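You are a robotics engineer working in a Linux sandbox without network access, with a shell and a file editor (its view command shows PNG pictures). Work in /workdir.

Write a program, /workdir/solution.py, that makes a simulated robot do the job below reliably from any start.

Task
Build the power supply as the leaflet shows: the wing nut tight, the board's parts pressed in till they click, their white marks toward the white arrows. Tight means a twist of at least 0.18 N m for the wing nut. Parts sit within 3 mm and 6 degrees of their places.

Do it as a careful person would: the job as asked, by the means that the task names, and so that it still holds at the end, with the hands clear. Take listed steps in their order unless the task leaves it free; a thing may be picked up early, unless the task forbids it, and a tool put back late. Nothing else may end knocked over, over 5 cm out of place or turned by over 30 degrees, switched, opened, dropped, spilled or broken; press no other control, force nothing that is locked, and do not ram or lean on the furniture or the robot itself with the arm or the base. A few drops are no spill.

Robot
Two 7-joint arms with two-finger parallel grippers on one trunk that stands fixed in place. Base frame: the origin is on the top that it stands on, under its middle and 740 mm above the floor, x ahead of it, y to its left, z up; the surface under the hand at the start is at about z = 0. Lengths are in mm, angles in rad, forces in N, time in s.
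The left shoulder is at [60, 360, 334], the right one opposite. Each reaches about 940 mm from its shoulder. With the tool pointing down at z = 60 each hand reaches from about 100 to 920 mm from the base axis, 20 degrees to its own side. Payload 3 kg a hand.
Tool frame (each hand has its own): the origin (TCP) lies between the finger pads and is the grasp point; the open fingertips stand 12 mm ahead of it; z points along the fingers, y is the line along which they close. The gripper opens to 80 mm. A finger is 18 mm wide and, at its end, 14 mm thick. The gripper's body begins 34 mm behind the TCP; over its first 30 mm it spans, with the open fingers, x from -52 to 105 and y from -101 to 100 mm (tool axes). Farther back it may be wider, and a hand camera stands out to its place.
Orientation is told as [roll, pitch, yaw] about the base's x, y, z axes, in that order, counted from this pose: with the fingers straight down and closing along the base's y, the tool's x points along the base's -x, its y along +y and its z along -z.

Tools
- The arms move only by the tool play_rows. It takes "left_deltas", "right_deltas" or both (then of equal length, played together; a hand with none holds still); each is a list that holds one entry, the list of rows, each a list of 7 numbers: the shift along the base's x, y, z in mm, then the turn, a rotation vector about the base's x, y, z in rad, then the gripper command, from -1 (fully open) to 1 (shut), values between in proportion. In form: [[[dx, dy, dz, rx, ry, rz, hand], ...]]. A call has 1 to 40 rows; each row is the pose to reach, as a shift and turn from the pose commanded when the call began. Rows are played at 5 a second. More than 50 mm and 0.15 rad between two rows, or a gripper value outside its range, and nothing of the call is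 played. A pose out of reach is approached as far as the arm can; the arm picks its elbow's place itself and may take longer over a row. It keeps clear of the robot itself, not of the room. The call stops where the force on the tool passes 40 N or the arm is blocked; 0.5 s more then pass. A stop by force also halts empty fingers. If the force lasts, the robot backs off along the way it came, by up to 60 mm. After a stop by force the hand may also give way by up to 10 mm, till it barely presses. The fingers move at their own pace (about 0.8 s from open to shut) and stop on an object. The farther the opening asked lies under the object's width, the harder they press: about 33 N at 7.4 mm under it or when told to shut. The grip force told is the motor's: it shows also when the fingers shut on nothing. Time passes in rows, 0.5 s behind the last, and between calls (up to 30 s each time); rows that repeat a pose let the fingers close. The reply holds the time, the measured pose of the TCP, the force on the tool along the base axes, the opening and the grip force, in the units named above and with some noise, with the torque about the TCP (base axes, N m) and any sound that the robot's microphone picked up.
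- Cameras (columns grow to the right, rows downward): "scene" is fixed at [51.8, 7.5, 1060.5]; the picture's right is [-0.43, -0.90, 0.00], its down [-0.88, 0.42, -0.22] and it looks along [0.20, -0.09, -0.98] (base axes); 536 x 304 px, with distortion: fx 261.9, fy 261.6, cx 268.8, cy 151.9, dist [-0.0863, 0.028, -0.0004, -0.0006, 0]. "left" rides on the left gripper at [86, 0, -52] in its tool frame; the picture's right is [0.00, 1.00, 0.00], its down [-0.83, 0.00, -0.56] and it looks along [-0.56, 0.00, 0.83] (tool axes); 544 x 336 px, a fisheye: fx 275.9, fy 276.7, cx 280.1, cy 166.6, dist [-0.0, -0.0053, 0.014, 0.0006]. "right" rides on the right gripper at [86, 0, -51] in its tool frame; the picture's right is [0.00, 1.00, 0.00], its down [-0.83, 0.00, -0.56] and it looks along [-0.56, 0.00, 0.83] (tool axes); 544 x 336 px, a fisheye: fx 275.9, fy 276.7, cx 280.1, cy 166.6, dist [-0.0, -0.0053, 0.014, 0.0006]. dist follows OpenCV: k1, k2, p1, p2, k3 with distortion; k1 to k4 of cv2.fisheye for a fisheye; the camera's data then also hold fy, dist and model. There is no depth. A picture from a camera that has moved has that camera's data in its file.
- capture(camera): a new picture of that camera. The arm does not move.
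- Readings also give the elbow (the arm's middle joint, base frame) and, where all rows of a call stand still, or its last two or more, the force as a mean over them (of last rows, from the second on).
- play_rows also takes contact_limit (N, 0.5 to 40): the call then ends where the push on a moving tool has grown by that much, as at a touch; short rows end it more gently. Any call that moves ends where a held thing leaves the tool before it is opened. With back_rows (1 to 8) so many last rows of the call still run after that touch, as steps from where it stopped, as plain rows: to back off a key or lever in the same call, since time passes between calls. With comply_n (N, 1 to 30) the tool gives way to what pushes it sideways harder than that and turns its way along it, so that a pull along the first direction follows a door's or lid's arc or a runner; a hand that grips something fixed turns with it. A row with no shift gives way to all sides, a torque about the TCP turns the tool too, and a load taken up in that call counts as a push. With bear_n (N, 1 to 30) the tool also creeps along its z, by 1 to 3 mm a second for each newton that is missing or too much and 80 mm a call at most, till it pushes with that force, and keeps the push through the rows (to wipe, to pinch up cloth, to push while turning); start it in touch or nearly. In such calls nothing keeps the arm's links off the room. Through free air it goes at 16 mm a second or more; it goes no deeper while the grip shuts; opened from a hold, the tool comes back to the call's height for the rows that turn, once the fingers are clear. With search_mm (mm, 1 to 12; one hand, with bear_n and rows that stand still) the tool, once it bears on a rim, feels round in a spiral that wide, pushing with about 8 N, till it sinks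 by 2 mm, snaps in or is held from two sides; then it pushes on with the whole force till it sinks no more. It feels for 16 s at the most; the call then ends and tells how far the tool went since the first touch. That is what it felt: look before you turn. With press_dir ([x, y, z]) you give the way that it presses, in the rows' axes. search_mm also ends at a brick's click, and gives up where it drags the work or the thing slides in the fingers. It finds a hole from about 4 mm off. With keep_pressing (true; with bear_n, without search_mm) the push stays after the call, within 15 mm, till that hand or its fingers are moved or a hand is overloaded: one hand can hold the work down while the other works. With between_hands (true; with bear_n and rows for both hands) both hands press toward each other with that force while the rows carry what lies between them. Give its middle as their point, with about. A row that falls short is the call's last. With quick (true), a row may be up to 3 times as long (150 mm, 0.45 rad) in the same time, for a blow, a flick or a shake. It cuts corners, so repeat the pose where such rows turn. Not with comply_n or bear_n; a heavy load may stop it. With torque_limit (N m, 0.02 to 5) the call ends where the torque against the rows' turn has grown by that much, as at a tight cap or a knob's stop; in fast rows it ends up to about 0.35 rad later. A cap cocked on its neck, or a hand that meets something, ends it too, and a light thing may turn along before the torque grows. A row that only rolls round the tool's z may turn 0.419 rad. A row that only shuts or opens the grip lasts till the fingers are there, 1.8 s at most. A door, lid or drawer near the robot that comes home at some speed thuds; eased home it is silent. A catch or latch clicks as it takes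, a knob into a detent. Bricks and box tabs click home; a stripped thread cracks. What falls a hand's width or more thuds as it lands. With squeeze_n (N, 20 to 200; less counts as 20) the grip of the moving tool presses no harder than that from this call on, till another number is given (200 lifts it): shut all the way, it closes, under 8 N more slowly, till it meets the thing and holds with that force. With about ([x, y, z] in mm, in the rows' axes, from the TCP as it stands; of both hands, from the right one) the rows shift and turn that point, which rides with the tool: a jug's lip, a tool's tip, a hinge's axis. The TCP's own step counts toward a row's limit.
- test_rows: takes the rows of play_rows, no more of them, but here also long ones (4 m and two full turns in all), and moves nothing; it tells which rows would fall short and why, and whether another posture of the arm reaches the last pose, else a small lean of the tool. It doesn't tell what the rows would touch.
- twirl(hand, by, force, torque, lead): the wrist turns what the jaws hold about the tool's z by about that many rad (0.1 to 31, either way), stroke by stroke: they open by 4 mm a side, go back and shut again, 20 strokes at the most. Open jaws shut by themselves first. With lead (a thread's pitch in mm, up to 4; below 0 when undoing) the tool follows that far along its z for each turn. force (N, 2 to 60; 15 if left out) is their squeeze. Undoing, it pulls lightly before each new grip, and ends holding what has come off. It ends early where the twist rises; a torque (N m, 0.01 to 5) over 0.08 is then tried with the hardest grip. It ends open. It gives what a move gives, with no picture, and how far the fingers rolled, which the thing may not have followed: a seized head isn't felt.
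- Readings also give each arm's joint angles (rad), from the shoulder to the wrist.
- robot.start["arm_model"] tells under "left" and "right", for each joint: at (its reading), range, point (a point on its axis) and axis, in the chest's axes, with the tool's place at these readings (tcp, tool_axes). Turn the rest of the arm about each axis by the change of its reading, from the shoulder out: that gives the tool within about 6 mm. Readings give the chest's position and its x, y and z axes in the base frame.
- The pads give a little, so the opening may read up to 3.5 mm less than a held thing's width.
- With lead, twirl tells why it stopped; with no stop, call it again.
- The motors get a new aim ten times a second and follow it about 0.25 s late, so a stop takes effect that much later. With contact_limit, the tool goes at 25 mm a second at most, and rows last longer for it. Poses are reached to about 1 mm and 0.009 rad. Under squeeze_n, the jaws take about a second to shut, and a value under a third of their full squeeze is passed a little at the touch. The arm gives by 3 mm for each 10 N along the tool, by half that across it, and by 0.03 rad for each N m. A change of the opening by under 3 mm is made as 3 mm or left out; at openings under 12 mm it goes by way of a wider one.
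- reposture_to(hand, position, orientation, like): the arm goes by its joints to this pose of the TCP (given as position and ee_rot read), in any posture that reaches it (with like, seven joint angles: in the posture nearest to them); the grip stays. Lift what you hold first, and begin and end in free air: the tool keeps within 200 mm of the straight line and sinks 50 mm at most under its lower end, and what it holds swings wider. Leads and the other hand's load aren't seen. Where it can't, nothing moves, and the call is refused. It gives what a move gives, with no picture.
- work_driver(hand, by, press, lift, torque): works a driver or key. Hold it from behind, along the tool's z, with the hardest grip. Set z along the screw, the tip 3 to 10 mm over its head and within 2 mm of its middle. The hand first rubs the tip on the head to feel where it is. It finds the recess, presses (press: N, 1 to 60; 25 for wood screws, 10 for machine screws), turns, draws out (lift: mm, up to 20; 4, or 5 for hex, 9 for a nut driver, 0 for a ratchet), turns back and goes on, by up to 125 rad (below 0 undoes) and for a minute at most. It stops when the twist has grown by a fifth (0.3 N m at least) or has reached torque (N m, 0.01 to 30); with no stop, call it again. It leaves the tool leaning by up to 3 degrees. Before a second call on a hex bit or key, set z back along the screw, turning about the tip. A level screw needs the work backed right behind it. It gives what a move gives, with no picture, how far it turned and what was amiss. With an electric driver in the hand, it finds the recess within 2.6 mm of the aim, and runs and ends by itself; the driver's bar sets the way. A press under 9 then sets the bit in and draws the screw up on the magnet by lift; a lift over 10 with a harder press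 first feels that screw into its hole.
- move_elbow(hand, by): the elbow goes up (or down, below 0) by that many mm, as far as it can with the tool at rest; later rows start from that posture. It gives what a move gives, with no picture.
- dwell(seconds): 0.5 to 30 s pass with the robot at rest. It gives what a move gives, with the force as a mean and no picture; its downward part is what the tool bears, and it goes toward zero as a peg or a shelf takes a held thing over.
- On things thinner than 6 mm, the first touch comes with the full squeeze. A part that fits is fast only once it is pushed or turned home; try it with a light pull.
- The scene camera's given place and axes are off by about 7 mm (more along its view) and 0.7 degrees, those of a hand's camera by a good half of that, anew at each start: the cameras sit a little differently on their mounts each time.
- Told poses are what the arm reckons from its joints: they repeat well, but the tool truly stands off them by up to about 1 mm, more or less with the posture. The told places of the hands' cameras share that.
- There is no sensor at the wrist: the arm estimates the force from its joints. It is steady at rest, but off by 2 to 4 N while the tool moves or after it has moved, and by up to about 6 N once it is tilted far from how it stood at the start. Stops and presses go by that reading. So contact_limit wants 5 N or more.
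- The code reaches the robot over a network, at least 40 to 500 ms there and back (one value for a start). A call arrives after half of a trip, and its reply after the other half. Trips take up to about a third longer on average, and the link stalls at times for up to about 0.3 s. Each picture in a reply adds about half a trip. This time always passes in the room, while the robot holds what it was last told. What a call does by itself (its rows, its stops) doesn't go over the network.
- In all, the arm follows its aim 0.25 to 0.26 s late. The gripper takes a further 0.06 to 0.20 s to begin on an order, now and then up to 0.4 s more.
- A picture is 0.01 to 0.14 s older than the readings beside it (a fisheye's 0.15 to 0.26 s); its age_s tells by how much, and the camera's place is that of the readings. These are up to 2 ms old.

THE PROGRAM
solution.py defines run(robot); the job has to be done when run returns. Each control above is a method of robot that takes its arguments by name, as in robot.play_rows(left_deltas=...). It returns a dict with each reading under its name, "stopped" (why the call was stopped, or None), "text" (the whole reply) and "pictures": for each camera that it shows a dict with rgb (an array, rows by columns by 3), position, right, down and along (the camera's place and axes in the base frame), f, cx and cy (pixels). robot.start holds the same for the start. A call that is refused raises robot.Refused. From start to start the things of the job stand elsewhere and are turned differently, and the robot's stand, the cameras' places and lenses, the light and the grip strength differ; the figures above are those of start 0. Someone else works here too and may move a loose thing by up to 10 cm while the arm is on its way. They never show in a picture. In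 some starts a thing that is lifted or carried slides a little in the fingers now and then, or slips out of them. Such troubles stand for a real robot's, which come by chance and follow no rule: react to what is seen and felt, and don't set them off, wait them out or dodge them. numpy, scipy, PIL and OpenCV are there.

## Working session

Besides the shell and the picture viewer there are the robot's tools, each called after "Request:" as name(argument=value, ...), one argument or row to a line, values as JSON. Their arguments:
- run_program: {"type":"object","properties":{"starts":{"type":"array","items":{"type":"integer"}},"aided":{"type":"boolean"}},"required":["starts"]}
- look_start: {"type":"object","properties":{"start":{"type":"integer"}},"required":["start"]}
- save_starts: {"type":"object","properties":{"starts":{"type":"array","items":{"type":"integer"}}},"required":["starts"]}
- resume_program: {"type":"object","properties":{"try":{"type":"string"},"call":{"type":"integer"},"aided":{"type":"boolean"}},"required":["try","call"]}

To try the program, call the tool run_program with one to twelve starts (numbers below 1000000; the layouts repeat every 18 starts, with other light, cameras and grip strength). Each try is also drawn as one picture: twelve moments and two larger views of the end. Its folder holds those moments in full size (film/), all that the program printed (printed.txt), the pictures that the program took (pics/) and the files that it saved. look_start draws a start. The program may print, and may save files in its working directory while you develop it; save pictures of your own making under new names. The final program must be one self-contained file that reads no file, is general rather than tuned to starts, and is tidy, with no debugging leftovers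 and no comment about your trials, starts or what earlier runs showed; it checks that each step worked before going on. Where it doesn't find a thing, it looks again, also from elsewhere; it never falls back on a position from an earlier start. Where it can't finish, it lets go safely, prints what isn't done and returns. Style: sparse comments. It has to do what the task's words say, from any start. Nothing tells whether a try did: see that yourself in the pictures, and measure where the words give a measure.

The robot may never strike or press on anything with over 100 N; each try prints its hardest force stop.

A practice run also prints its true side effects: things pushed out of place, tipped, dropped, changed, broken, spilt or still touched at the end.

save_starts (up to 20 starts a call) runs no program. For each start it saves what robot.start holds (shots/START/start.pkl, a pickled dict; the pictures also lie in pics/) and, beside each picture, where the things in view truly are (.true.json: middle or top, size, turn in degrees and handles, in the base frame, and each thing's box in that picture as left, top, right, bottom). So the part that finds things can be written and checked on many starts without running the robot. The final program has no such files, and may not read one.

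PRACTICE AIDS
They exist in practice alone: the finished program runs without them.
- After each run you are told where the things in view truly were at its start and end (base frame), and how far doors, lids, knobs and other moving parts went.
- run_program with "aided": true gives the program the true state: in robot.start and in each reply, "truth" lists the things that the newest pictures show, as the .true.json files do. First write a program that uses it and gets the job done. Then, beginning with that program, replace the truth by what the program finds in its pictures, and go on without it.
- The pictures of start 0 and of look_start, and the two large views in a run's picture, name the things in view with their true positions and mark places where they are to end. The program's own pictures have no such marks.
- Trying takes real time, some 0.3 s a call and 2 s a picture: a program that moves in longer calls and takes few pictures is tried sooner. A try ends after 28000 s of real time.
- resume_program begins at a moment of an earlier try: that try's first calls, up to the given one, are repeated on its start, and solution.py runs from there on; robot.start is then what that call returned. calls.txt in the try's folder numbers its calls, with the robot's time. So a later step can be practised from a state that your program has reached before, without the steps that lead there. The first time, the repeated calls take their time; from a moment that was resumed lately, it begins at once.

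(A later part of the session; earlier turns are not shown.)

```bash
cd /workdir && cat src/75*.py src/80*.py exp.py tmp/geo.py
```

```text
# ---------------------------------------------------------------- picking up and handing over

class Handling(Looking):
    """Gets parts into the grasps in which they can be fitted."""

    def fetch(self, part):
        """Picks a part up: ready to be fitted if that can be done, else for a handover, else anyhow."""
        nearest = self.inspect(part)
        start = level_yaw(part.place)
        finals = self.finals(part, start, part.kind.alike)
        lifts = grasps(part.kind, part.place, range(-170, 181, 10), 52, start)
        for plan in (self.plan_fitting, self.plan_standing if part.name == "nut" else self.plan_handover, self.plan_moving):
            for arm in (nearest, self.other(nearest)):
                choice = plan(arm, part, lifts, finals)
                if choice:
                    debug("plan", plan.__name__, arm.hand, choice[0].way, choice[0].tool[:3, 3], choice[0].cost, choice[1])
                    return self.pick(arm, part, *choice)
        raise Trouble("no hand gets at it")

    def plan_fitting(self, arm, part, lifts, finals):
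        def fitting_cost(grasp):
            way = self.fitting_way(arm, Load(part, inverse(grasp.tool), grasp.width, part.kind.alike))
            return way[0] if way else np.inf

        return self.choose(arm, part, [final for final in finals if lean(part.place @ final.tool @ DOWN) < 35],
                           lambda grasp: 0, fitting_cost)

    def plan_handover(self, arm, part, lifts, finals):
        def square(lift):
            return [final for final in finals if (final.way[1] - lift.way[1]) % 90 == 0]

        def handover_cost(lift):
            way = self.handover_way(arm, Load(part, inverse(lift.tool), lift.width, part.kind.alike), square(lift))
            return way[0] if way else np.inf

        return self.choose(arm, part, [lift for lift in lifts if abs(lift.tool[2, 1]) < 0.5],
                           lambda lift: min([cost for cost, _ in takeovers(lift, square(lift))], default=np.inf), handover_cost)

    def plan_standing(self, arm, part, lifts, finals):
        def tipping_cost(lift):
            left = set_on_side(part.kind, lift, -UP)[1]
            return (left / 12) ** 2 if left <= MOST_TIP else np.inf

        return self.choose(arm, part, [lift for lift in lifts if lift.tool[2, 2] < -0.3], tipping_cost)

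    def plan_moving(self, arm, part, lifts, finals):
        return self.choose(arm, part, lifts, lambda lift: 0)

    def choose(self, arm, part, candidates, rough_cost, full_cost=lambda grasp: 0):
        """The best grasp that the arm gets into, with its opening and postures. The costs are those of what follows."""
        def postures(grasp):
            return self.postures(arm, [part.place @ grasp.tool @ shift(z=-back) for back in (75, 0)], PARKED)

        options, reaching = {}, {}
        for grasp in candidates:
            bound = min([option[0] + 1.5 for option in options.values()] + [options.get(grasp.way, [MOST_COST])[0]])
            gaps = [gap(tool, part.place @ grasp.tool) for hand, tool in part.missed if hand == arm.hand]
            cost = grasp.cost + 3 * sum(distance < 15 and angle < 25 for distance, angle in gaps)
            if cost + reaching.get(grasp.way, 0) < bound:
                cost += rough_cost(grasp)
            way_in = cost + reaching.get(grasp.way, 0) < bound and self.approach(part, grasp)
            if way_in:
                if grasp.way not in reaching:
                    reaching[grasp.way] = min([cost for cost, _ in postures(grasp)], default=np.inf)
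                cost += way_in[0] + reaching[grasp.way]
                if cost < bound:
                    options[grasp.way] = (cost, grasp, way_in[1])
        choices = []
        for cost, grasp, opening in sorted(options.values(), key=lambda option: option[0])[:8]:
            ways = postures(grasp)
            following = full_cost(grasp) if ways else np.inf
            debug("choice", arm.hand, grasp.way, cost, following)
            if following < np.inf:
                choices.append((cost + following, grasp, opening, ways))
                if len(choices) == 3 or following < 3:
                    break
        return min(choices, key=lambda choice: choice[0])[1:] if choices else None

    def fitting_way(self, arm, load):
        """The cost, the home and the postures above it for a part that is held so; None if there is no way."""
        part, grasp, ways = load.part, inverse(load.held), []
        homes = [(self.room_at_home(part, home @ grasp, load.width)[0], home) for home in self.homes(part, load.held, load.alike)]
        homes = [(crowding(room) + 0.2 * (1 + (home @ grasp)[0, 0]), home) for room, home in homes if room > 0.3]
        for cost, home in sorted(homes, key=lambda option: option[0]):
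            stations = [shift(z=part.kind.travel + 50) @ home @ grasp, home @ grasp]
            stations += [home @ turn("z", -yaw) @ grasp for yaw in (100, 200) if part.name == "nut"]
            postures = self.postures(arm, stations, PARKED)
            if postures:
                ways.append((cost + postures[0][0], home, postures))
                if len(ways) == 3 or postures[0][0] < 1:
                    break
        return min(ways, key=lambda way: way[0], default=None)

    def handover_way(self, giver, load, finals):
        """The cost, the taker's grasp, and the giver's pose and postures for a handover; None if there is no way."""
        ways = []
        for cost, final in takeovers(load.grasp(), finals)[:6]:
            fitting = self.fitting_way(self.other(giver), Load(load.part, inverse(final.tool), final.width, load.alike))
            meeting = fitting and self.meeting(giver, load.grasp(), final)
            if meeting:
                ways.append((cost + fitting[0] + meeting[0], final, *meeting[1:]))
                if len(ways) == 2 or fitting[0] + meeting[0] < 3:
                    break
        return min(ways, key=lambda way: way[0], default=None)

    def meeting(self, giver, lift, final):
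        """Where the hands can meet: cost, the giver's pose and its postures; None if nowhere."""
        taker, (to_giver, to_taker) = self.other(giver), (-lift.tool[:3, 2], -final.tool[:3, 2])
        between = unit(to_giver - to_taker)
        upward = to_giver + to_taker + 0.2 * lift.tool[:3, 0] * (to_giver @ to_taker < -0.9)
        upward = unit(upward - between * (upward @ between))
        level = pose(axes=np.array([np.cross(between, upward) * giver.side, between * giver.side, upward]))
        found = []
        for x, z, roll, yaw in MEETINGS:
            place = shift(x, 0, z) @ turn("z", yaw) @ turn("y", roll) @ level
            giving = self.postures(giver, [place @ lift.tool @ shift(z=-back) for back in (0, 100)], PARKED)
            taking = giving and self.postures(taker, [place @ final.tool @ shift(z=-back) for back in (115, 0)], giving[0][1])
            if taking:
                found.append((giving[0][0] + taking[0][0], place @ lift.tool, giving))
                if found[-1][0] < 2.2 or len(found) == 4:
                    break
        return min(found, key=lambda option: option[0], default=None)

    def close_in(self, arm, part, place, grasp, backs, spread, hiding):
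        """Moves the open hand onto a part in stages, looking at each, and shuts it. Gives what it then holds."""
        views, kind, tool = [], part.kind, place @ grasp.tool
        background = "mat" if place[2, 3] < 30 else "other"
        for back in backs + (None,):
            views.append(self.look(arm))
            views[-1].hiding = hiding
            fitted, share = refine(views[-2:], kind.shape, place, spread, (7, 4, 2), background)
            debug("close_in", back, share, evidence(views[-1:], kind, fitted), degs(inverse(place) @ fitted), truly(part, fitted))
            tool, place = fitted @ inverse(place) @ tool, read_marks(views, kind, fitted, MARK_MARGIN)
            gap(place, fitted)[1] > 0.01 and debug("marks", degs(inverse(fitted) @ place)[3:])
            if share < 0.35 or evidence(views[-1:], kind, place) < -1:
                raise Trouble("it has gone")
            if back:
                self.move(arm, tool @ shift(z=-back), 20)
            elif back == 0 and not self.glide(arm, tool, 5, contact_limit=9):
                debug("stopped", said(self), (inverse(arm.tool) @ tool)[:3, 3])
                if gap(arm.tool, tool)[0] > 2.5:
                    raise Trouble("the fingers did not get round it")
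                self.glide(arm, arm.tool @ shift(z=-0.8))
        opening = arm.asked
        self.jaws(arm, 0)
        astray = untwist(inverse(arm.tool) @ tool)
        debug("grip", arm.opening, grasp.width, degs(twist(astray)), self.reply[arm.hand + "_grip_force"])
        if not max(grasp.width - 4.5, 0.4) < arm.opening < grasp.width + 2:
            self.jaws(arm, opening)
            raise Trouble("the jaws did not close on it as they should")
        return twist(astray * CENTRED) @ inverse(tool) @ place

    def pick(self, arm, part, grasp, opening, postures):
        TAG[0] = "pick " + part.name
        part.missed.append((arm.hand, part.place @ grasp.tool))
        self.park(self.other(arm))
        self.jaws(arm, opening)
        if not self.reach(arm, [part.place @ grasp.tool @ shift(z=-75)], postures):
            raise Trouble("the hand does not get above it")
        held = self.close_in(arm, part, part.place, grasp, (28, 0), (1.5, 1.5, 0.4, 0.01, 0.01, 0.03), self.in_the_way(part))
        arm.load, part.place = Load(part, held, grasp.width, part.kind.alike), None
        self.move(arm, shift(z=14) @ arm.aim, 7)
        self.glide(arm, shift(z=25) @ arm.aim @ shift(z=-45))
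        part.missed.pop()
        self.check_load(arm)

    def hand_over(self, giver):
        """Passes the part to the other hand, in a grasp in which it can be fitted. False if there is no way."""
        taker, load = self.other(giver), giver.load
        TAG[0] = "handover " + load.part.name
        closing, pointing = inverse(load.held)[:3, 1:3].T
        start = round(heading(closing if abs(closing[2]) < 0.5 else pointing))
        way = self.handover_way(giver, load, self.finals(load.part, start, load.alike))
        if not way:
            return False
        _, final, giving, postures = way
        debug("handover", way[0], final.way, final.tool[:3, 3], final.cost, giving[:3, 3])
        self.park(taker)
        self.jaws(taker, final.width + HANDOVER_PLAY)
        if not self.reach(giver, [giving], postures):
            return False
        self.check_load(giver)
        place = giver.tool @ load.held
        if hands_apart(load.grasp(), [final])[0] < 1.2:
            raise Trouble("it has slid in the jaws")
        if not self.reach(taker, [place @ final.tool @ shift(z=-back) for back in (115, 0)]):
            raise Trouble("the hands cannot meet")
        self.move(taker, place @ final.tool @ shift(z=-65))
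        load.doubtful, load.misfits = True, load.misfits + 1
        held = self.close_in(taker, load.part, place, final, (25, 0), (1.2, 1.2, 1.2, 0.015, 0.015, 0.015),
                             hand_shapes(giver.opening, giver.tool, PAD_SEEN))
        debug("forces", giver.force, taker.force)
        giver.load, taker.load = None, Load(load.part, held, final.width, load.alike)
        self.jaws(giver, load.width + HANDOVER_PLAY)
        self.glide(giver, giver.aim @ shift(z=-30), 10)
        self.glide(giver, giver.aim @ shift(z=-70))
        self.park(giver)
        self.check_load(taker)
        return True

    def lay_down(self, arm):
        """Lays the part on a clear spot of the mat, on the side that points away from the hand; the nut upright."""
        load, part, grasp = arm.load, arm.load.part, arm.load.grasp()
        TAG[0] = "lay " + part.name
        pointing = grasp.tool[:3, 2]
        sides = np.vstack([np.eye(3), -np.eye(3)] + [unit(pointing * (1, 1, 0))] * (not part.kind.pinches[0].yaws))
        side = sides[np.argmax(sides @ pointing)]
        if part.name == "nut" and pointing[2] < -0.3 and set_on_side(part.kind, grasp, -UP)[1] <= MOST_TIP + 6:
            side = -UP
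        resting, opening = set_on_side(part.kind, grasp, side)[0], load.width + 10
        debug("lay", side, set_on_side(part.kind, grasp, side)[1])
        self.park(self.other(arm))
        for spot in self.clear_spots(part, arm)[:90:3]:
            tools = [shift(*spot) @ turn("z", yaw) @ resting for yaw in range(0, 360, 45)]
            ways = [(self.postures(arm, [shift(z=80) @ tool, tool]), tool) for tool in tools
                    if hand_room(tool, opening, self.things(part) + FIXTURES) > 9]
            postures, tool = min(ways, key=lambda way: way[0][0][0] if way[0] else np.inf, default=([], None))
            if postures and self.reach(arm, [shift(z=80) @ tool], postures):
                self.glide(arm, shift(z=22) @ tool)
                self.glide(arm, shift(z=0.3) @ tool, 3, contact_limit=7)
                place = arm.tool @ load.held
                rest = Rotation.align_vectors([-UP], [place[:3, :3] @ side])[0].as_matrix() @ place[:3, :3]
                arm.load, part.place = None, set_down(part.kind.shape, place[:2, 3], pose(axes=rest))
                self.jaws(arm, opening)
                self.glide(arm, arm.aim @ shift(z=-75))
                return
        raise Trouble("there is no clear spot to lay it on")


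MOST_COST, MOST_TIP = 16, 27
CENTRED = (1, 0, 1, 0, 1, 0)    # the jaws centre and square what they close on
MEETINGS = [(x, z, roll, yaw) for yaw in (0, 30, -30) for x, z in ((330, 170), (390, 260), (260, 230)) for roll in (0, -35, 35)]


# ---------------------------------------------------------------- fitting

class Assembly(Handling):
    """Puts the parts in their places."""

    def install(self, part):
        reason, troubled = "it took too many steps", False
        for _ in range(MOST_STEPS):
            try:
                if troubled:
                    self.stand_back()
                troubled = False
                self.advance(part)
            except Trouble as trouble:
                debug("TROUBLE", part.name, trouble)
                reason, troubled = trouble, True
            if part.fitted is not None:
                return
        raise Trouble(reason)

    def advance(self, part):
        """Takes the next step that brings the part nearer to its place."""
        arm = next((arm for arm in self.arms if arm.load), None)
        if arm is None:
            return self.search(part) if part.place is None else self.fetch(part)
        if arm.load.doubtful:
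            return self.examine(arm)
        if arm.load.misfits < 2 or part.name == "card":
            way = self.fitting_way(arm, arm.load)
            if way:
                return self.fit(arm, *way[1:])
            if part.name != "nut" and self.hand_over(arm):
                return None
        return self.lay_down(arm)

    def stand_back(self):
        """Draws the hands back from whatever they are near, an empty one first."""
        for arm in sorted(self.arms, key=lambda arm: arm.load is not None):
            if self.clearance(arm, arm.joints)[0] < 12:
                self.glide(arm, arm.aim @ shift(z=-70), 15)
            if not arm.load:
                self.park(arm)

    def fit(self, arm, home, postures):
        load, part, kind = arm.load, arm.load.part, arm.load.part.kind
        TAG[0] = "fit " + part.name
        in_board = inverse(self.board) @ home

        def goal(height):
            return self.board @ shift(z=height) @ in_board @ inverse(load.held)

        self.park(self.other(arm))
        if not self.reach(arm, [goal(kind.travel + 50)], postures):
            load.misfits += 1
            raise Trouble("the hand does not get above its socket")
        try:
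            for height in (5, 3):
                self.sight(arm, self.check_load(arm))
                self.move(arm, goal(kind.travel + height))
        except Lost:
            self.stand_back()
            self.search(part)
            raise
        self.clicked = False
        seated = {"nut": self.screw, "seat": self.thread, "toroid": self.thread, "disc": self.thread}.get(part.name, self.press)
        if not seated(arm, goal):
            self.glide(arm, goal(kind.travel + 30), 10)
            raise Trouble("it did not go home")
        arm.load, part.fitted = None, in_board
        self.jaws(arm, self.room_at_home(part, goal(0), load.width)[1])
        self.glide(arm, shift(z=20) @ arm.aim, 10)
        self.glide(arm, shift(z=50) @ arm.aim)
        self.verify(arm, part)

    def height(self, arm):
        """How far the held part is above its place."""
        return (inverse(self.board) @ arm.tool @ arm.load.held)[2, 3] - arm.load.part.kind.seated

    def lower(self, arm, goal, depth):
        """Lowers the part to that height, feeling for the way in if it lands on a rim."""
        travel = arm.load.part.kind.travel
        for _ in range(3):
            self.glide(arm, goal(depth), 2, contact_limit=8)
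            debug("touch", self.height(arm), (inverse(goal(0)) @ arm.tool)[:2, 3], arm.force, said(self))
            if self.height(arm) < max(travel - 2.5, 0) and arm.load.part.socket != "stud" or self.height(arm) < depth + 4:
                break
            before = self.height(arm)
            self.play(arm, [arm.aim] * 4, bear_n=12 if arm.load.part.socket == "stud" else 20, search_mm=3, press_dir=[0, 0, -1])
            debug("search", self.height(arm), (inverse(goal(0)) @ arm.tool)[:2, 3], arm.force, said(self))
            self.relieve(arm)
            if self.height(arm) > before - 1.5 or self.clicked or self.height(arm) < depth + 4:
                break
            self.board = shift(*(arm.tool - goal(0))[:2, 3]) @ self.board

    def relieve(self, arm):
        """Takes back the push that stays in the arm's give after a press."""
        for _ in range(2):
            if arm.force[2] > 7:
                self.play(arm, [shift(z=0.3 * arm.force[2] - 0.5) @ arm.aim] * 3)
                debug("relieve", arm.force)
            arm.aim = arm.tool

    def thread(self, arm, goal):
        self.lower(arm, goal, -1.5)
        return self.height(arm) < 3.5 or self.misfit(arm)

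    def press(self, arm, goal):
        load = arm.load
        self.lower(arm, goal, -2)
        for _ in range(2):
            if self.height(arm) < load.part.kind.travel - 1.5 or self.clicked:
                self.play(arm, [arm.aim] * 10, bear_n=30, press_dir=[0, 0, -1])
                debug("press", self.height(arm), (inverse(goal(0)) @ arm.tool)[:2, 3], arm.force, arm.opening, said(self))
                self.relieve(arm)
            if self.clicked:
                return True
        depth = self.height(arm)
        if not self.glide(arm, shift(z=8) @ arm.aim, 1, contact_limit=10) and depth < 2.5:
            debug("fast", self.height(arm), arm.force)
            self.glide(arm, goal(depth), 1, contact_limit=10)
            return True
        if depth < 2.5 and any(turned[2, 2] < 0 for turned in load.alike):
            self.glide(arm, goal(load.part.kind.travel + 30), 5)
            if inverse(load.held)[2, 2] < 0:
                load.held = load.held @ INVERTED
            load.alike = HALF_TURNS
            raise Trouble("it is the wrong end up")
        return self.misfit(arm)

    def misfit(self, arm):
        arm.load.doubtful, arm.load.misfits = True, arm.load.misfits + 1
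        return False

    def screw(self, arm, goal):
        self.glide(arm, goal(arm.load.part.kind.travel - 4), 2, contact_limit=6)
        debug("nut touch", self.height(arm), arm.force, arm.moment, said(self))
        self.look(arm)
        raise SystemError("nut")

    def verify(self, arm, part):
        view, kind, place = self.look(arm), part.kind, self.board @ part.fitted
        self.sight(arm, view)
        view.hiding, place = self.in_the_way(part), self.board @ part.fitted
        found, share = refine([view], kind.shape, place, (1, 1, 2, 0.02, 0.02, 0.03), (6, 4, 2), "other")
        found = read_marks([view], kind, found, MARK_MARGIN)
        debug("fitted", share, evidence([view], kind, found), degs(inverse(place) @ found), truly(part, place))


MOST_STEPS = 24
import traceback
def run(robot):
    t0=time.time(); c=Assembly(robot)
    try:
        c.survey(); debug('surveyed',time.time()-t0,c.reply['time'],[p.name for p in c.parts if p.place is None])
        for part in c.parts:
            debug('==',part.name,round(time.time()-t0),c.reply['time'])
            try: c.install(part)
            except Trouble as e:
                print('FAILED',part.name,e); debug('FAILED',part.name,e)
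                c.stand_back()
                for a in c.arms:
                    if a.load: c.lay_down(a)
    except Exception: print(traceback.format_exc())
    finally:
        save_log(); pickle.dump(state(c),open('state.pkl','wb'))
    print('end',time.time()-t0,c.reply['time'])
def state(c):
    return dict(board=c.board,leaflet=c.leaflet,holder=c.holder,parts=[(p.place,p.fitted) for p in c.parts],arms=[(a.mount,a.balance,a.aim,a.asked,a.load and (c.parts.index(a.load.part),a.load.held,a.load.width)) for a in c.arms])
import sys,re; sys.path.insert(0,'/workdir')
from devlib import *
S=pickle.load(open('shots/0/start.pkl','rb'))
arms={h:Arm(h,S) for h in HANDS}
def frames(arm,joints):
    joints=np.atleast_2d(joints)
    spin, offset = np.tile(np.eye(3), (len(joints), 1, 1)), np.zeros((len(joints), 3)); out=[(spin,offset)]
    for j, cross in enumerate(arm.crosses):
        piv=spin @ arm.pivots[j] + offset
        angle = (joints[:, j] - arm.rest[j])[:, None, None]
        spin = spin @ (np.eye(3) + np.sin(angle) * cross + (1 - np.cos(angle)) * (cross @ cross))
        offset = piv - spin @ arm.pivots[j]; out.append((spin,offset))
    return out
def hull(P,r,n=5):
    P=np.array(P,float); k=len(P)
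    W=np.array([w for w in np.ndindex(*[n+1]*k) if sum(w)==n])/n
    return np.c_[W@P,W@(np.ones(k)*r)]
LINKS={0:np.vstack([hull([(0,0,20),(0,0,90),(-95,0,50)],[70,58,58],3)]),
 1:hull([(0,0,165),(0,0,333),(0,-78,333)],[56,56,56]),
 2:hull([(0,0,333),(0,78,333),(0,0,500)],[56,56,56]),
 3:hull([(0,0,555),(82.5,0,649),(82.5,60,649)],[56,56,56],3),
 4:hull([(82.5,0,649),(82.5,-60,649),(0,0,745)],[56,56,56],3),
 5:np.vstack([hull([(0,0,800),(0,12,860)],[56,52],2),hull([(0,70,870),(0,88,950),(0,88,1033)],[32,34,46],4)]),
 6:np.vstack([hull([(0,10,1033),(0,-10,1033),(-88,0,1045),(-88,0,990)],[48,48,45,45],3)]),
 7:hull([(-88,0,1112)],[46],1)}
def balls(arm,q):
    F=frames(arm,q); Z=frames(arm,np.zeros(7)); out={}
    for j,B in LINKS.items():
        rest=(B[:,:3]+(*arm.shoulder[:2],0)-Z[j][1][0])@Z[j][0][0]
        out[j]=(rest@F[j][0].transpose(0,2,1)+F[j][1][:,None],B[:,3])
    p,R=arm.forward(q)[:2]
    H=np.array([(0,y,z,27) for y in np.linspace(-80,80,7) for z in (-53,-82)]+[(0,0,-110,40)],float)
    out['h']=(p[:,None]+H[:,:3]@R.transpose(0,2,1),H[:,3])
    H=np.array([(50,0,-70,16),(88,0,-51,19)],float); out['c']=(p[:,None]+H[:,:3]@R.transpose(0,2,1),H[:,3])
    H=np.array([(0,s*y,z,14) for s in (-1,1) for y,z in ((47,2),(55,-20))],float); out['f']=(p[:,None]+H[:,:3]@R.transpose(0,2,1),H[:,3])
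    return out
def dist(a,b): return (np.linalg.norm(a[0][:,:,None]-b[0][:,None],axis=-1)-a[1][:,None]-b[1]).min((1,2))
def table(hand,Q,Qo=None):
    A=balls(arms[hand],Q); B=balls(arms[HANDS[1-HANDS.index(hand)]],PARKED if Qo is None else Qo); T={}
    for i in (0,1,2,3):
        for j in (4,5,6,7,'h','c','f'):
            if not(j==4 and i>1) and not (j==5 and i==3): T[f'{i}-{j}']=dist(A[i],A[j])
    for j in ('h','c'): T[f'5-{j}']=dist(A[5],A[j])
    for i in (0,1,2,3,4):
        for j in (4,5,6,7,'h','c','f'): T[f'o{i}-{j}']=dist(B[i],A[j])
    return T
if __name__=='__main__':
    for h in HANDS: print(arms[h].forward(np.zeros(7))[2][0].round(), arms[h].tool_at(np.zeros(7))[:3].round(2))
    R={h:set() for h in HANDS}; G={h:set() for h in HANDS}
    for f in glob.glob('runs/018_*/dbg.txt'):
        for l in open(f):
            m=re.match(r'\s*\. refused (\w+) \[(.*?)\] \[(.*?)\]',l)
            if m: G[m[1]].add(tuple(map(float,m[2].split()))); R[m[1]].add(tuple(map(float,m[3].split())))
    for h in HANDS:
        for name,D in (('ok',G),('refused',R)):
            Q=np.array(sorted(D[h])); T=table(h,Q); K=list(T); M=np.array([T[k] for k in K]).T
            print(h,name,len(Q),np.percentile(M.min(1),[0,5,25,50,75,95]).round())
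            print('   ',{K[k]:(int((M.argmin(1)==k).sum()),np.percentile(M[M.argmin(1)==k,k],[0,25,50,75,100]).round().astype(int).tolist()) for k in np.unique(M.argmin(1))})
```

```bash
cd /workdir && cat src/20*.py src/25*.py src/27*.py
```

```text
# ---------------------------------------------------------------- shapes

# Colour under the bench's usual light, spread of its hue, spread of its brightness (both as logarithms).
PAINTS = {
    "mat": ((90, 115, 135), 0.07, 0.40), "pcb": ((28, 112, 45), 0.35, 0.40), "trace": ((55, 160, 85), 0.35, 0.40),
    "white": ((185, 180, 168), 0.08, 0.35), "black": ((40, 38, 38), 0.10, 0.55), "hole": ((12, 12, 12), 0.15, 0.60),
    "steel": ((135, 128, 120), 0.08, 0.60), "brass": ((135, 100, 35), 0.22, 0.55), "green": ((52, 125, 55), 0.20, 0.50),
    "orange": ((205, 115, 40), 0.20, 0.40), "blue": ((28, 50, 115), 0.20, 0.45), "red": ((100, 26, 26), 0.25, 0.45),
    "copper": ((125, 55, 20), 0.25, 0.55), "yellow": ((115, 92, 28), 0.20, 0.45), "grey": ((115, 110, 105), 0.06, 0.40),
    "paper": ((150, 145, 125), 0.20, 0.50), "other": ((110, 110, 110), 0.60, 0.90),
}
METALS = ("steel", "brass", "copper")
PAINT = {name: index for index, name in enumerate(PAINTS)}
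COLOURS, HUE_SPREAD, SHADE_SPREAD = (np.array(column, float) for column in zip(*PAINTS.values()))
SHADE_UNKNOWN = np.isin(np.arange(len(PAINTS)), [PAINT["steel"], PAINT["other"]])


def circle(x, y, radius, corners=24):
    angles = (np.arange(corners) + 0.5) * 2 * np.pi / corners
    radius = radius * (1 + (np.pi / corners) ** 2 / 3)
    return np.c_[x + radius * np.cos(angles), y + radius * np.sin(angles)]


def rectangle(x, y, dx, dy):
    return np.array([[-1, -1], [1, -1], [1, 1], [-1, 1]]) * (dx / 2, dy / 2) + (x, y)


class Shape:
    """Painted convex prisms. Their edges are kept as short pieces, with the faces that meet there."""

    def __init__(self, piece=4.0):
        self.piece = piece
        self.planes, self.starts, self.paints = np.zeros((0, 4)), [], []
        self.ends, self.faces, self.smooth = np.zeros((0, 2, 3)), np.zeros((0, 2, 3)), np.zeros(0, bool)
        self.corners, self.balls = np.zeros((0, 3)), np.zeros((0, 4))

    def prism(self, outline, low, high, paint, frame=np.eye(4), taper=1.0):
        outline = np.asarray(outline, float)
        after = np.roll(outline, -1, 0)
        if np.sum(outline[:, 0] * after[:, 1] - outline[:, 1] * after[:, 0]) < 0:
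            return self.prism(outline[::-1], low, high, paint, frame, taper)
        count, axis = len(outline), frame[:3, 2]
        tapered = outline.mean(0) + taper * (outline - outline.mean(0))
        bottom, top = (carry(frame, np.c_[rim, np.full(count, z)]) for rim, z in ((outline, low), (tapered, high)))
        sides = unit(np.cross(np.roll(top, -1, 0) - top, top - bottom))
        normals, corners = np.vstack([sides, axis, -axis]), np.vstack([bottom, top])
        reach = np.sum(normals * np.vstack([top, top[0], bottom[0]]), 1)
        self.starts.append(len(self.planes))
        self.paints.append(PAINT[paint])
        self.planes = np.vstack([self.planes, np.c_[normals, reach]])
        self.corners = np.vstack([self.corners, corners])
        middle = corners.mean(0)
        self.balls = np.vstack([self.balls, np.r_[middle, np.linalg.norm(corners - middle, axis=1).max()]])
        edges = [(top[i - 1], top[i], sides[i - 1], axis, False) for i in range(count)]
        if high - low > 0.5:
            edges += [(bottom[i - 1], bottom[i], sides[i - 1], -axis, False) for i in range(count)]
            edges += [(bottom[i], top[i], sides[i - 1], sides[i], count > 10) for i in range(count)]
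        ends, faces, smooth = [], [], []
        for first, last, face, other_face, rounded in edges:
            stops = np.linspace(first, last, 2 + max(int(np.linalg.norm(last - first) / self.piece - 0.37), 0))
            ends += list(zip(stops[:-1], stops[1:]))
            faces += [(face, other_face)] * (len(stops) - 1)
            smooth += [rounded] * (len(stops) - 1)
        self.ends, self.faces = np.vstack([self.ends, ends]), np.vstack([self.faces, faces])
        self.smooth = np.r_[self.smooth, smooth]
        return self

    def box(self, x, y, dx, dy, low, high, paint="other", frame=np.eye(4)):
        return self.prism(rectangle(x, y, dx, dy), low, high, paint, frame)

    def rod(self, x, y, diameter, low, high, paint="other", frame=np.eye(4), taper=1.0):
        return self.prism(circle(x, y, diameter / 2, 24 if diameter > 9 else 12), low, high, paint, frame, taper)

    def mark(self, outline, level, paint, frame=np.eye(4)):
        return self.prism(outline, level - 0.05, level + 0.05, paint, frame)

    def distance(self, place, points):
        """How far the points are from the shape at that place, at least."""
        heights = carry(inverse(place), points) @ self.planes[:, :3].T - self.planes[:, 3]
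        return np.maximum.reduceat(heights, self.starts, -1).min(-1)

    def cast(self, place, rays):
        """Depth, paint and normal where unit rays from the origin meet the shape at that place."""
        normals = (self.planes[:, :3] @ place[:3, :3].T).astype(np.float32)
        reach = (self.planes[:, 3] + normals @ place[:3, 3]).astype(np.float32)
        rays, centres = rays.astype(np.float32), carry(place, self.balls[:, :3])
        passing = (centres @ rays.T) ** 2 > (np.sum(centres ** 2, 1) - self.balls[:, 3] ** 2)[:, None]
        depth, paint, face = np.full(len(rays), np.inf), np.zeros(len(rays), int), np.zeros(len(rays), int)
        for first, last, colour, near in zip(self.starts, self.starts[1:] + [None], self.paints, passing):
            index = np.flatnonzero(near)
            if not len(index):
                continue
            slope = normals[first:last] @ rays[index].T + np.float32(1e-12)
            crossing = reach[first:last, None] / slope
            entering = np.where(slope < 0, crossing, -np.inf)
            entry = entering.max(0)
            hit = (entry > 0) & (entry < np.where(slope > 0, crossing, np.inf).min(0)) & (entry < depth[index])
            index = index[hit]
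            depth[index], paint[index], face[index] = entry[hit], colour, first + entering[:, hit].argmax(0)
        return depth, paint, normals[face]


def cast(things, rays, background="other"):
    depth, paint = np.full(len(rays), np.inf), np.full(len(rays), PAINT[background])
    normal, owner = np.zeros((len(rays), 3)), np.full(len(rays), -1)
    for index, (shape, place) in enumerate(things):
        hit, hit_paint, hit_normal = shape.cast(place, rays)
        nearer = hit < depth
        depth[nearer], paint[nearer], normal[nearer] = hit[nearer], hit_paint[nearer], hit_normal[nearer]
        owner[nearer] = index
    return depth, paint, normal, owner


# ---------------------------------------------------------------- the hand, the board and its parts

SIDE = turn("z", 90) @ turn("x", 90)            # outlines in (y, z), drawn out along x
FRONT = turn("x", 90)                           # outlines in (x, z), drawn out along -y

FINGER = (Shape(5).box(0, 7, 18, 14, -6, 12).box(0, 21, 21, 12, -36, -24)
          .prism([(5, -6), (14, -5), (27, -24), (15, -24)], -10, 10, "other", SIDE))
PAD_SEEN = Shape(1e3).box(0, 7, 18, 14, -6, 10.5).box(0, 21, 21, 12, -36, -24).prism(
    [(5, -6), (14, -5), (27, -24), (15, -24)], -10, 10, "other", SIDE)
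PALM_SEEN = Shape(1e3).box(0, 0, 44, 204, -100, -34)
PALM = (Shape(9).prism([(-17, -102), (17, -102), (22, -50), (22, 50), (17, 102), (-17, 102), (-22, 50), (-22, -50)], -48, -34, "other")
        .prism([(-19, -103), (19, -103), (31, -30), (31, 30), (19, 103), (-19, 103), (-31, 30), (-31, -30)], -104, -48, "other")
        .box(-38, 0, 28, 32, -79, -42).box(50, 0, 70, 24, -82, -58).rod(0, 0, 110, -200, -104)
        .box(0, 0, 25, 25, -12.5, 12.5, "other", shift(88, 0, -51) @ turn("y", -34)))


def hand_shapes(opening, tool=np.eye(4), finger=FINGER):
    half = shift(y=opening / 2)
    return [(finger, tool @ half), (finger, tool @ turn("z", 180) @ half), (PALM, tool)]


# The board's frame lies on the bench under the chassis' middle; the white arrows are on the sockets' -x side.
PCB_TOP = 15.9
SOCKETS = {"stud": (0, 112), "C1": (36, 33.8), "C2": (36, -18.25), "card": (36, -70.3), "sink": (36, -124.3),
           "fuse": (-36.1, 33.8), "relay": (-36.1, -18.25), "knob": (-36.1, -70.3), "plug": (-36.1, -124.3)}


def board_shape():
    at = {name: shift(*spot) for name, spot in SOCKETS.items()}
    board = Shape(6).box(0, 0, 150, 320, 0, 7.35, "steel").box(0, -47.15, 135.7, 213.9, 14.3, PCB_TOP, "pcb")
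    board.mark(rectangle(-57.3, 112.45, 20.5, 56.7), 7.35, "white").rod(0, 112, 5, 7, 58.8, "steel")
    for name, away in (("C1", 20.85), ("C2", 20.85), ("card", 11.8), ("relay", 20.85), ("knob", 18.85), ("plug", 13.85)):
        board.mark([(3.6 - away, 0), (-3.6 - away, 4.8), (-3.6 - away, -4.8)], PCB_TOP, "white", at[name])
    for name in ("C1", "C2"):
        board.rod(0, 0, 32.4, PCB_TOP, 26.3, "white", at[name]).mark(circle(0, 0, 12.5), 26.3, "other", at[name])
    board.box(0, 0, 10.7, 45.6, PCB_TOP, 27.7, "black", at["card"]).mark(rectangle(0, 0, 2, 36.4), 27.7, "hole", at["card"])
    board.box(-0.6, 0, 3, 9.8, PCB_TOP, 35.7, "black", at["sink"]).box(1.55, 0, 1.3, 9.8, PCB_TOP, 35.7, "steel", at["sink"])
    board.box(0, 0, 31.8, 31.8, PCB_TOP, 27.7, "black", at["relay"])
    for slot in ((8.5, 0, 1.9, 6.9), (-8.1, 0, 6.9, 1.9), (0, 8.5, 6.9, 1.9), (0, -8.5, 6.9, 1.9)):
        board.mark(rectangle(*slot), 27.7, "hole", at["relay"])
    board.rod(0, 0, 19.4, PCB_TOP, 25.1, "steel", at["knob"]).rod(0, 0, 5.4, 25.1, 38.8, "steel", at["knob"])
    board.box(0, 0, 14.9, 27.9, PCB_TOP, 26.8, "green", at["plug"]).mark(rectangle(0, 0, 8.2, 20.8), 26.8, "other", at["plug"])
    for end in (-1, 1):
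        board.box(0, end * 16.4, 16.5, 12, PCB_TOP, 24.45, "black", at["fuse"])
        for wall in ((7, end * 16.4, 2.5, 12), (-7, end * 16.4, 2.5, 12), (0, end * 21.1, 16.5, 2.5)):
            board.box(*wall, 24.45, 31.9, "brass", at["fuse"])
    for x, start in ((5.8, -118), (1.75, -62), (-2.3, -8), (61.8, -145)):
        board.mark(rectangle(x, (start + 55) / 2, 2.4, 55 - start), PCB_TOP, "trace")
    return board.mark(rectangle(22, -146.6, 80, 2.4), PCB_TOP, "trace")


BOARD = board_shape()
BOARD_BULK = Shape(8).box(0, 0, 150, 320, 0, 7.5).box(0, -47.15, 135.7, 213.9, 7.5, PCB_TOP).box(0, 112, 6, 6, 7, 59)
for socket, size in (("C1", (30, 30, 0, 26.3)), ("C2", (30, 30, 0, 26.3)), ("card", (11, 46, 0, 27.7)),
                     ("sink", (5, 10, 0, 35.7)), ("relay", (32, 32, 0, 27.7)), ("knob", (19, 19, 0, 25.1)),
                     ("knob", (6, 6, 0, 38.8)), ("plug", (15, 28, 0, 26.8))):
    BOARD_BULK.box(*SOCKETS[socket], *size)
for end in (-16.5, 16.5):
    BOARD_BULK.box(0, end, 16.5, 12, 0, 32, "other", shift(*SOCKETS["fuse"]))

HOLDER = (Shape(8).box(0, 0, 52, 230, 0, 7.4, "steel").box(0, 28, 35.6, 46.5, 7.4, 21.7, "black")
          .box(0, 90, 35.7, 35.7, 7.4, 21.7, "black").mark(rectangle(0, 90, 24.4, 24.4), 21.7, "other")
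          .box(0, -32, 35.6, 33.8, 7.4, 21.7, "black").mark(rectangle(0, -32, 10, 22), 21.7, "other")
          .box(0, -73.7, 21.4, 6.3, 7.4, 15.4, "black").box(0, -102.8, 21.4, 6.3, 7.4, 15.4, "black"))
HOLDER_BULK = Shape(8).box(0, 0, 52, 230, 0, 7.5).box(0, 29.5, 36, 157, 0, 22).box(0, -88, 22, 36, 0, 22)
CARD_SLOT = shift(-1.8, 28, 35.3)

# The leaflet's frame lies on the bench under the middle of its front edge.
LEAFLET_BULK = Shape(15).prism([(-2, 0), (198, 0), (143, 268), (133, 268)], -212, 212, "other", FRONT)
LEAFLET_SHADE = Shape(1e3).prism([(-6, 0), (260, 0), (143, 280), (120, 280)], -232, 232, "other", FRONT)


# Each part's frame lies in its middle, with z up as it is fitted and its white mark toward -x.

def with_bore(shape, diameter, low, high, paint="hole"):
    return shape.mark(circle(0, 0, diameter / 2, 12), low, paint).mark(circle(0, 0, diameter / 2, 12), high, paint)


def seat_shape():
    return with_bore(Shape().rod(0, 0, 57.9, -8, -4.4, "black").rod(0, 0, 20.6, -4.4, 7.8, "black"), 6.5, -8, 7.8)


def toroid_shape():
    shape = Shape().rod(0, 0, 58.8, -6.2, 6.2, "yellow")
    for half in (np.eye(4), turn("x", 180)):
        shape.rod(0, 0, 58.4, 6.2, 10.8, "copper", half, 0.97).rod(0, 0, 56.6, 10.8, 13.8, "copper", half, 0.875)
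        shape.mark(circle(0, 0, 12.3), 13.8, "other", half)
    return shape


def disc_shape():
    return with_bore(Shape().rod(0, 0, 50.1, -1.5, 7.5, "grey").rod(0, 0, 19.7, -7.5, -1.5, "grey"), 6.4, -7.5, 7.5)


def nut_shape():
    shape = with_bore(Shape(3).rod(0, 0, 12.8, -8.4, 0.6, "brass"), 5.9, -8.4, 0.6, "other")
    wing = np.array([(5.8, -7.7), (11.6, -5.9), (17.1, 1.4), (16.1, 8.4), (11.1, 7.2), (5.8, 0)])
    return shape.prism(wing, -1.1, 1.1, "brass", SIDE).prism(wing * (-1, 1), -1.1, 1.1, "brass", SIDE)


def capacitor_shape():
    shape = Shape().rod(0, 0, 23.9, -23.2, 18.4, "blue").box(-11.4, 0, 1.2, 8, -22.2, 17, "white")
    shape.mark(circle(0, 0, 10.4), 18.4, "black").mark(rectangle(-9.2, 0, 4.9, 8.6), 18.7, "white")
    return shape.box(0, 5, 4, 1.2, 18.4, 23.4, "steel").box(0, -5, 4, 1.2, 18.4, 23.4, "steel")


def card_shape():
    shape = Shape().box(0, 0, 1.7, 43.8, -13.4, 21, "red").box(0, 0, 1.7, 35.7, -20.6, -13.4, "brass")
    shape.mark(rectangle(0, 16.5, 14, 8), -0.95, "white", SIDE)
    return shape.box(-3, -12.6, 4.4, 8.5, -8.5, 0.5, "blue").box(-2.1, 7.5, 2.6, 18.7, -6.5, 0.5, "black")


def sink_shape():
    shape = Shape().box(0, 0, 9.1, 29.8, -15, 15, "black")
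    for y in np.linspace(-14.2, 14.2, 7):
        shape.box(0, y, 20.8, 1.6, -15, 15, "black")
    return shape.mark(rectangle(0, 0, 5.1, 10.8), -15, "hole").mark(rectangle(0, 0, 5.1, 10.8), 15, "hole")


def fuse_shape():
    shape = Shape().rod(0, 0, 9.7, -9.6, 9.6, "white", FRONT)
    return shape.rod(0, 0, 10.2, 9.6, 19.1, "steel", FRONT).rod(0, 0, 10.2, -19.1, -9.6, "steel", FRONT)


def relay_shape():
    shape = Shape().box(0, 0, 27.5, 27.5, -7.8, 17.9, "orange")
    shape.mark(rectangle(0, 13.5, 14.2, 8), -13.9, "white", SIDE).mark(rectangle(-10.6, 0, 6.3, 14.2), 18, "white")
    for blade in ((8.6, 0, 1, 6.1), (-8.1, 0, 6.1, 1), (0, 8.6, 6.1, 1), (0, -8.6, 6.1, 1)):
        shape.box(*blade, -17.9, -7.8, "brass")
    return shape


def knob_shape():
    shape = Shape().rod(0, 0, 23.5, -9.6, 9.3, "black").mark(circle(0, 0, 3.4, 12), -9.6, "hole")
    return shape.box(-6.6, 0, 11.2, 3.1, 9.3, 9.8, "white").box(-11.9, 0, 1, 3.1, -8.5, 9.3, "white")


def plug_shape():
    shape = Shape().box(0, 0, 14.6, 23.5, -3.3, 12.9, "green").box(-5.9, 0, 3.3, 10, 10.9, 13.2, "white")
    shape.prism([(3.9, -10.3), (3.9, 10.3), (-1.3, 10.3), (-3.9, 7.7), (-3.9, -7.7), (-1.3, -10.3)], -12.9, -3.3, "green")
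    for y in (-7.6, 0, 7.6):
        shape.mark(rectangle(y, 4.3, 4.2, 5.8), 7.4, "black", SIDE).mark(circle(1.3, y, 2.5, 12), 13, "steel")
    return shape


@dataclass(eq=False)
class Pinch:
    """Opposite faces to close on. `yaws` turn the closing line about the z of `frame`; a cylinder has none."""
    yaws: tuple
    width: float
    breadth: float
    low: float
    high: float
    frame: np.ndarray = field(default_factory=pose)


def by_ends(length, breadth, height, middle=0.0):
    return Pinch(ACROSS_Y, length, breadth, -height, height, shift(z=middle) @ ON_EDGE)


@dataclass(eq=False)
class Kind:
    shape: Shape
    bulk: Shape
    rests: list             # ways to lie on the bench, the usual one first
    pinches: list
    seated: float           # height of its middle when it is home
    travel: float           # from its first touch to home
    spins: tuple = (0,)     # turns about z that change only its marks
    ends: tuple = (np.eye(4),)      # the same, end for end
    alike: tuple = (np.eye(4),)     # turns that change nothing that shows
    round: bool = False


ALL_ROUND, FINE, SQUARE = (), tuple(range(0, 360, 10)), (0, 90, 180, 270)
ACROSS_X, ACROSS_Y = (90, 270), (0, 180)
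UPRIGHT, INVERTED, ON_BACK, ON_FACE, ON_EDGE = np.eye(4), turn("x", 180), turn("y", -90), turn("y", 90), turn("x", 90)
HALF_TURNS = (np.eye(4), turn("z", 180))
KINDS = {
    "seat": Kind(seat_shape(), Shape().rod(0, 0, 57.5, -8, -4.4).rod(0, 0, 20.4, -4.4, 7.8), [UPRIGHT, INVERTED @ turn("y", 28)],
                 [Pinch(ALL_ROUND, 20.4, 0, -4, 7.8), Pinch(ALL_ROUND, 57.5, 0, -8, -4.4)], 15.5, 51.5, round=True),
    "toroid": Kind(toroid_shape(), Shape().rod(0, 0, 58, -14, 14), [UPRIGHT, ON_FACE],
                   [Pinch(ALL_ROUND, 58, 0, -7, 7)], 25.6, 47.4, alike=(UPRIGHT, INVERTED), round=True),
    "disc": Kind(disc_shape(), Shape().rod(0, 0, 50, -1.5, 7.5).rod(0, 0, 19.7, -7.5, -1.5), [UPRIGHT, INVERTED],
                 [Pinch(ALL_ROUND, 50, 0, -1.5, 7.5)], 41.5, 25, round=True),
    "nut": Kind(nut_shape(), nut_shape(), [ON_FACE, UPRIGHT, INVERTED],
                [Pinch(ACROSS_X, 12.8, 0, -8.4, 0.6), Pinch(ACROSS_Y, 34.2, 0, 0.5, 7), by_ends(13, 4, 5, -1.9)],
                57.4, 10, alike=HALF_TURNS, round=True),
    "capacitor": Kind(capacitor_shape(), Shape().rod(0, 0, 24, -23.2, 18.4).box(0, 0, 4, 11, 18.4, 23.5), [ON_FACE, UPRIGHT],
                      [Pinch(ALL_ROUND, 24, 0, -23, 18), by_ends(46.6, 3, 5)], 40, 9.6, spins=FINE,
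                      ends=(UPRIGHT, shift(z=-4.8) @ INVERTED)),
    "card": Kind(card_shape(), Shape().box(0, 0, 1.7, 44, -21, 21).box(-3, 0, 4.5, 34, -9, 7), [UPRIGHT, ON_FACE, ON_BACK],
                 [Pinch(ACROSS_X, 1.7, 20, 8, 21), Pinch(ACROSS_Y, 44, 0.8, -13, 21)], 41.1, 7.2, spins=(0, 180)),
    "sink": Kind(sink_shape(), Shape().box(0, 0, 21, 30, -15, 15), [ON_FACE, UPRIGHT, ON_EDGE],
                 [Pinch(ACROSS_X, 21, 15, -15, 15), Pinch(ACROSS_Y, 30, 10, -15, 15), by_ends(30, 10, 14)], 31, 19.7,
                 alike=HALF_TURNS + (INVERTED, turn("y", 180))),
    "fuse": Kind(fuse_shape(), Shape().rod(0, 0, 10, -19, 19, "other", FRONT), [UPRIGHT],
                 [Pinch(ACROSS_X, 10, 9.5, 0, 0), Pinch(ACROSS_Y, 38.2, 3, -3, 3)], 29.6, 6, alike=HALF_TURNS),
    "relay": Kind(relay_shape(), Shape().box(0, 0, 27.5, 27.5, -8, 18).box(0, 0, 22, 18, -18, -8), [ON_FACE, UPRIGHT, INVERTED],
                  [Pinch(SQUARE, 27.5, 13, -7.8, 17.9), by_ends(35.8, 8, 8)], 35.5, 10.1, spins=SQUARE),
    "knob": Kind(knob_shape(), Shape().rod(0, 0, 23.5, -9.6, 9.8), [UPRIGHT, ON_FACE, INVERTED],
                 [Pinch(ALL_ROUND, 23.5, 0, -9.6, 9.3), by_ends(19.2, 8, 8)], 35.3, 13.2, spins=FINE,
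                 ends=(UPRIGHT, INVERTED)),
    "plug": Kind(plug_shape(), Shape().box(0, 0, 14.6, 23.5, -3.3, 13.2).box(0, 0, 7.8, 20.6, -13, -3.3),
                 [ON_FACE, ON_EDGE, INVERTED],
                 [Pinch(ACROSS_X, 14.6, 11, -3.3, 12.9), Pinch(ACROSS_Y, 23.5, 7, -3.3, 12.9),
                  Pinch(ACROSS_Y, 20.6, 2.5, -12.9, -3.3), by_ends(26, 3.5, 10)], 31, 8.7, spins=(0, 180)),
}
STEPS = [("seat", "stud"), ("toroid", "stud"), ("disc", "stud"), ("nut", "stud"), ("capacitor", "C1"), ("capacitor", "C2"),
         ("card", "card"), ("sink", "sink"), ("fuse", "fuse"), ("relay", "relay"), ("knob", "knob"), ("plug", "plug")]
```

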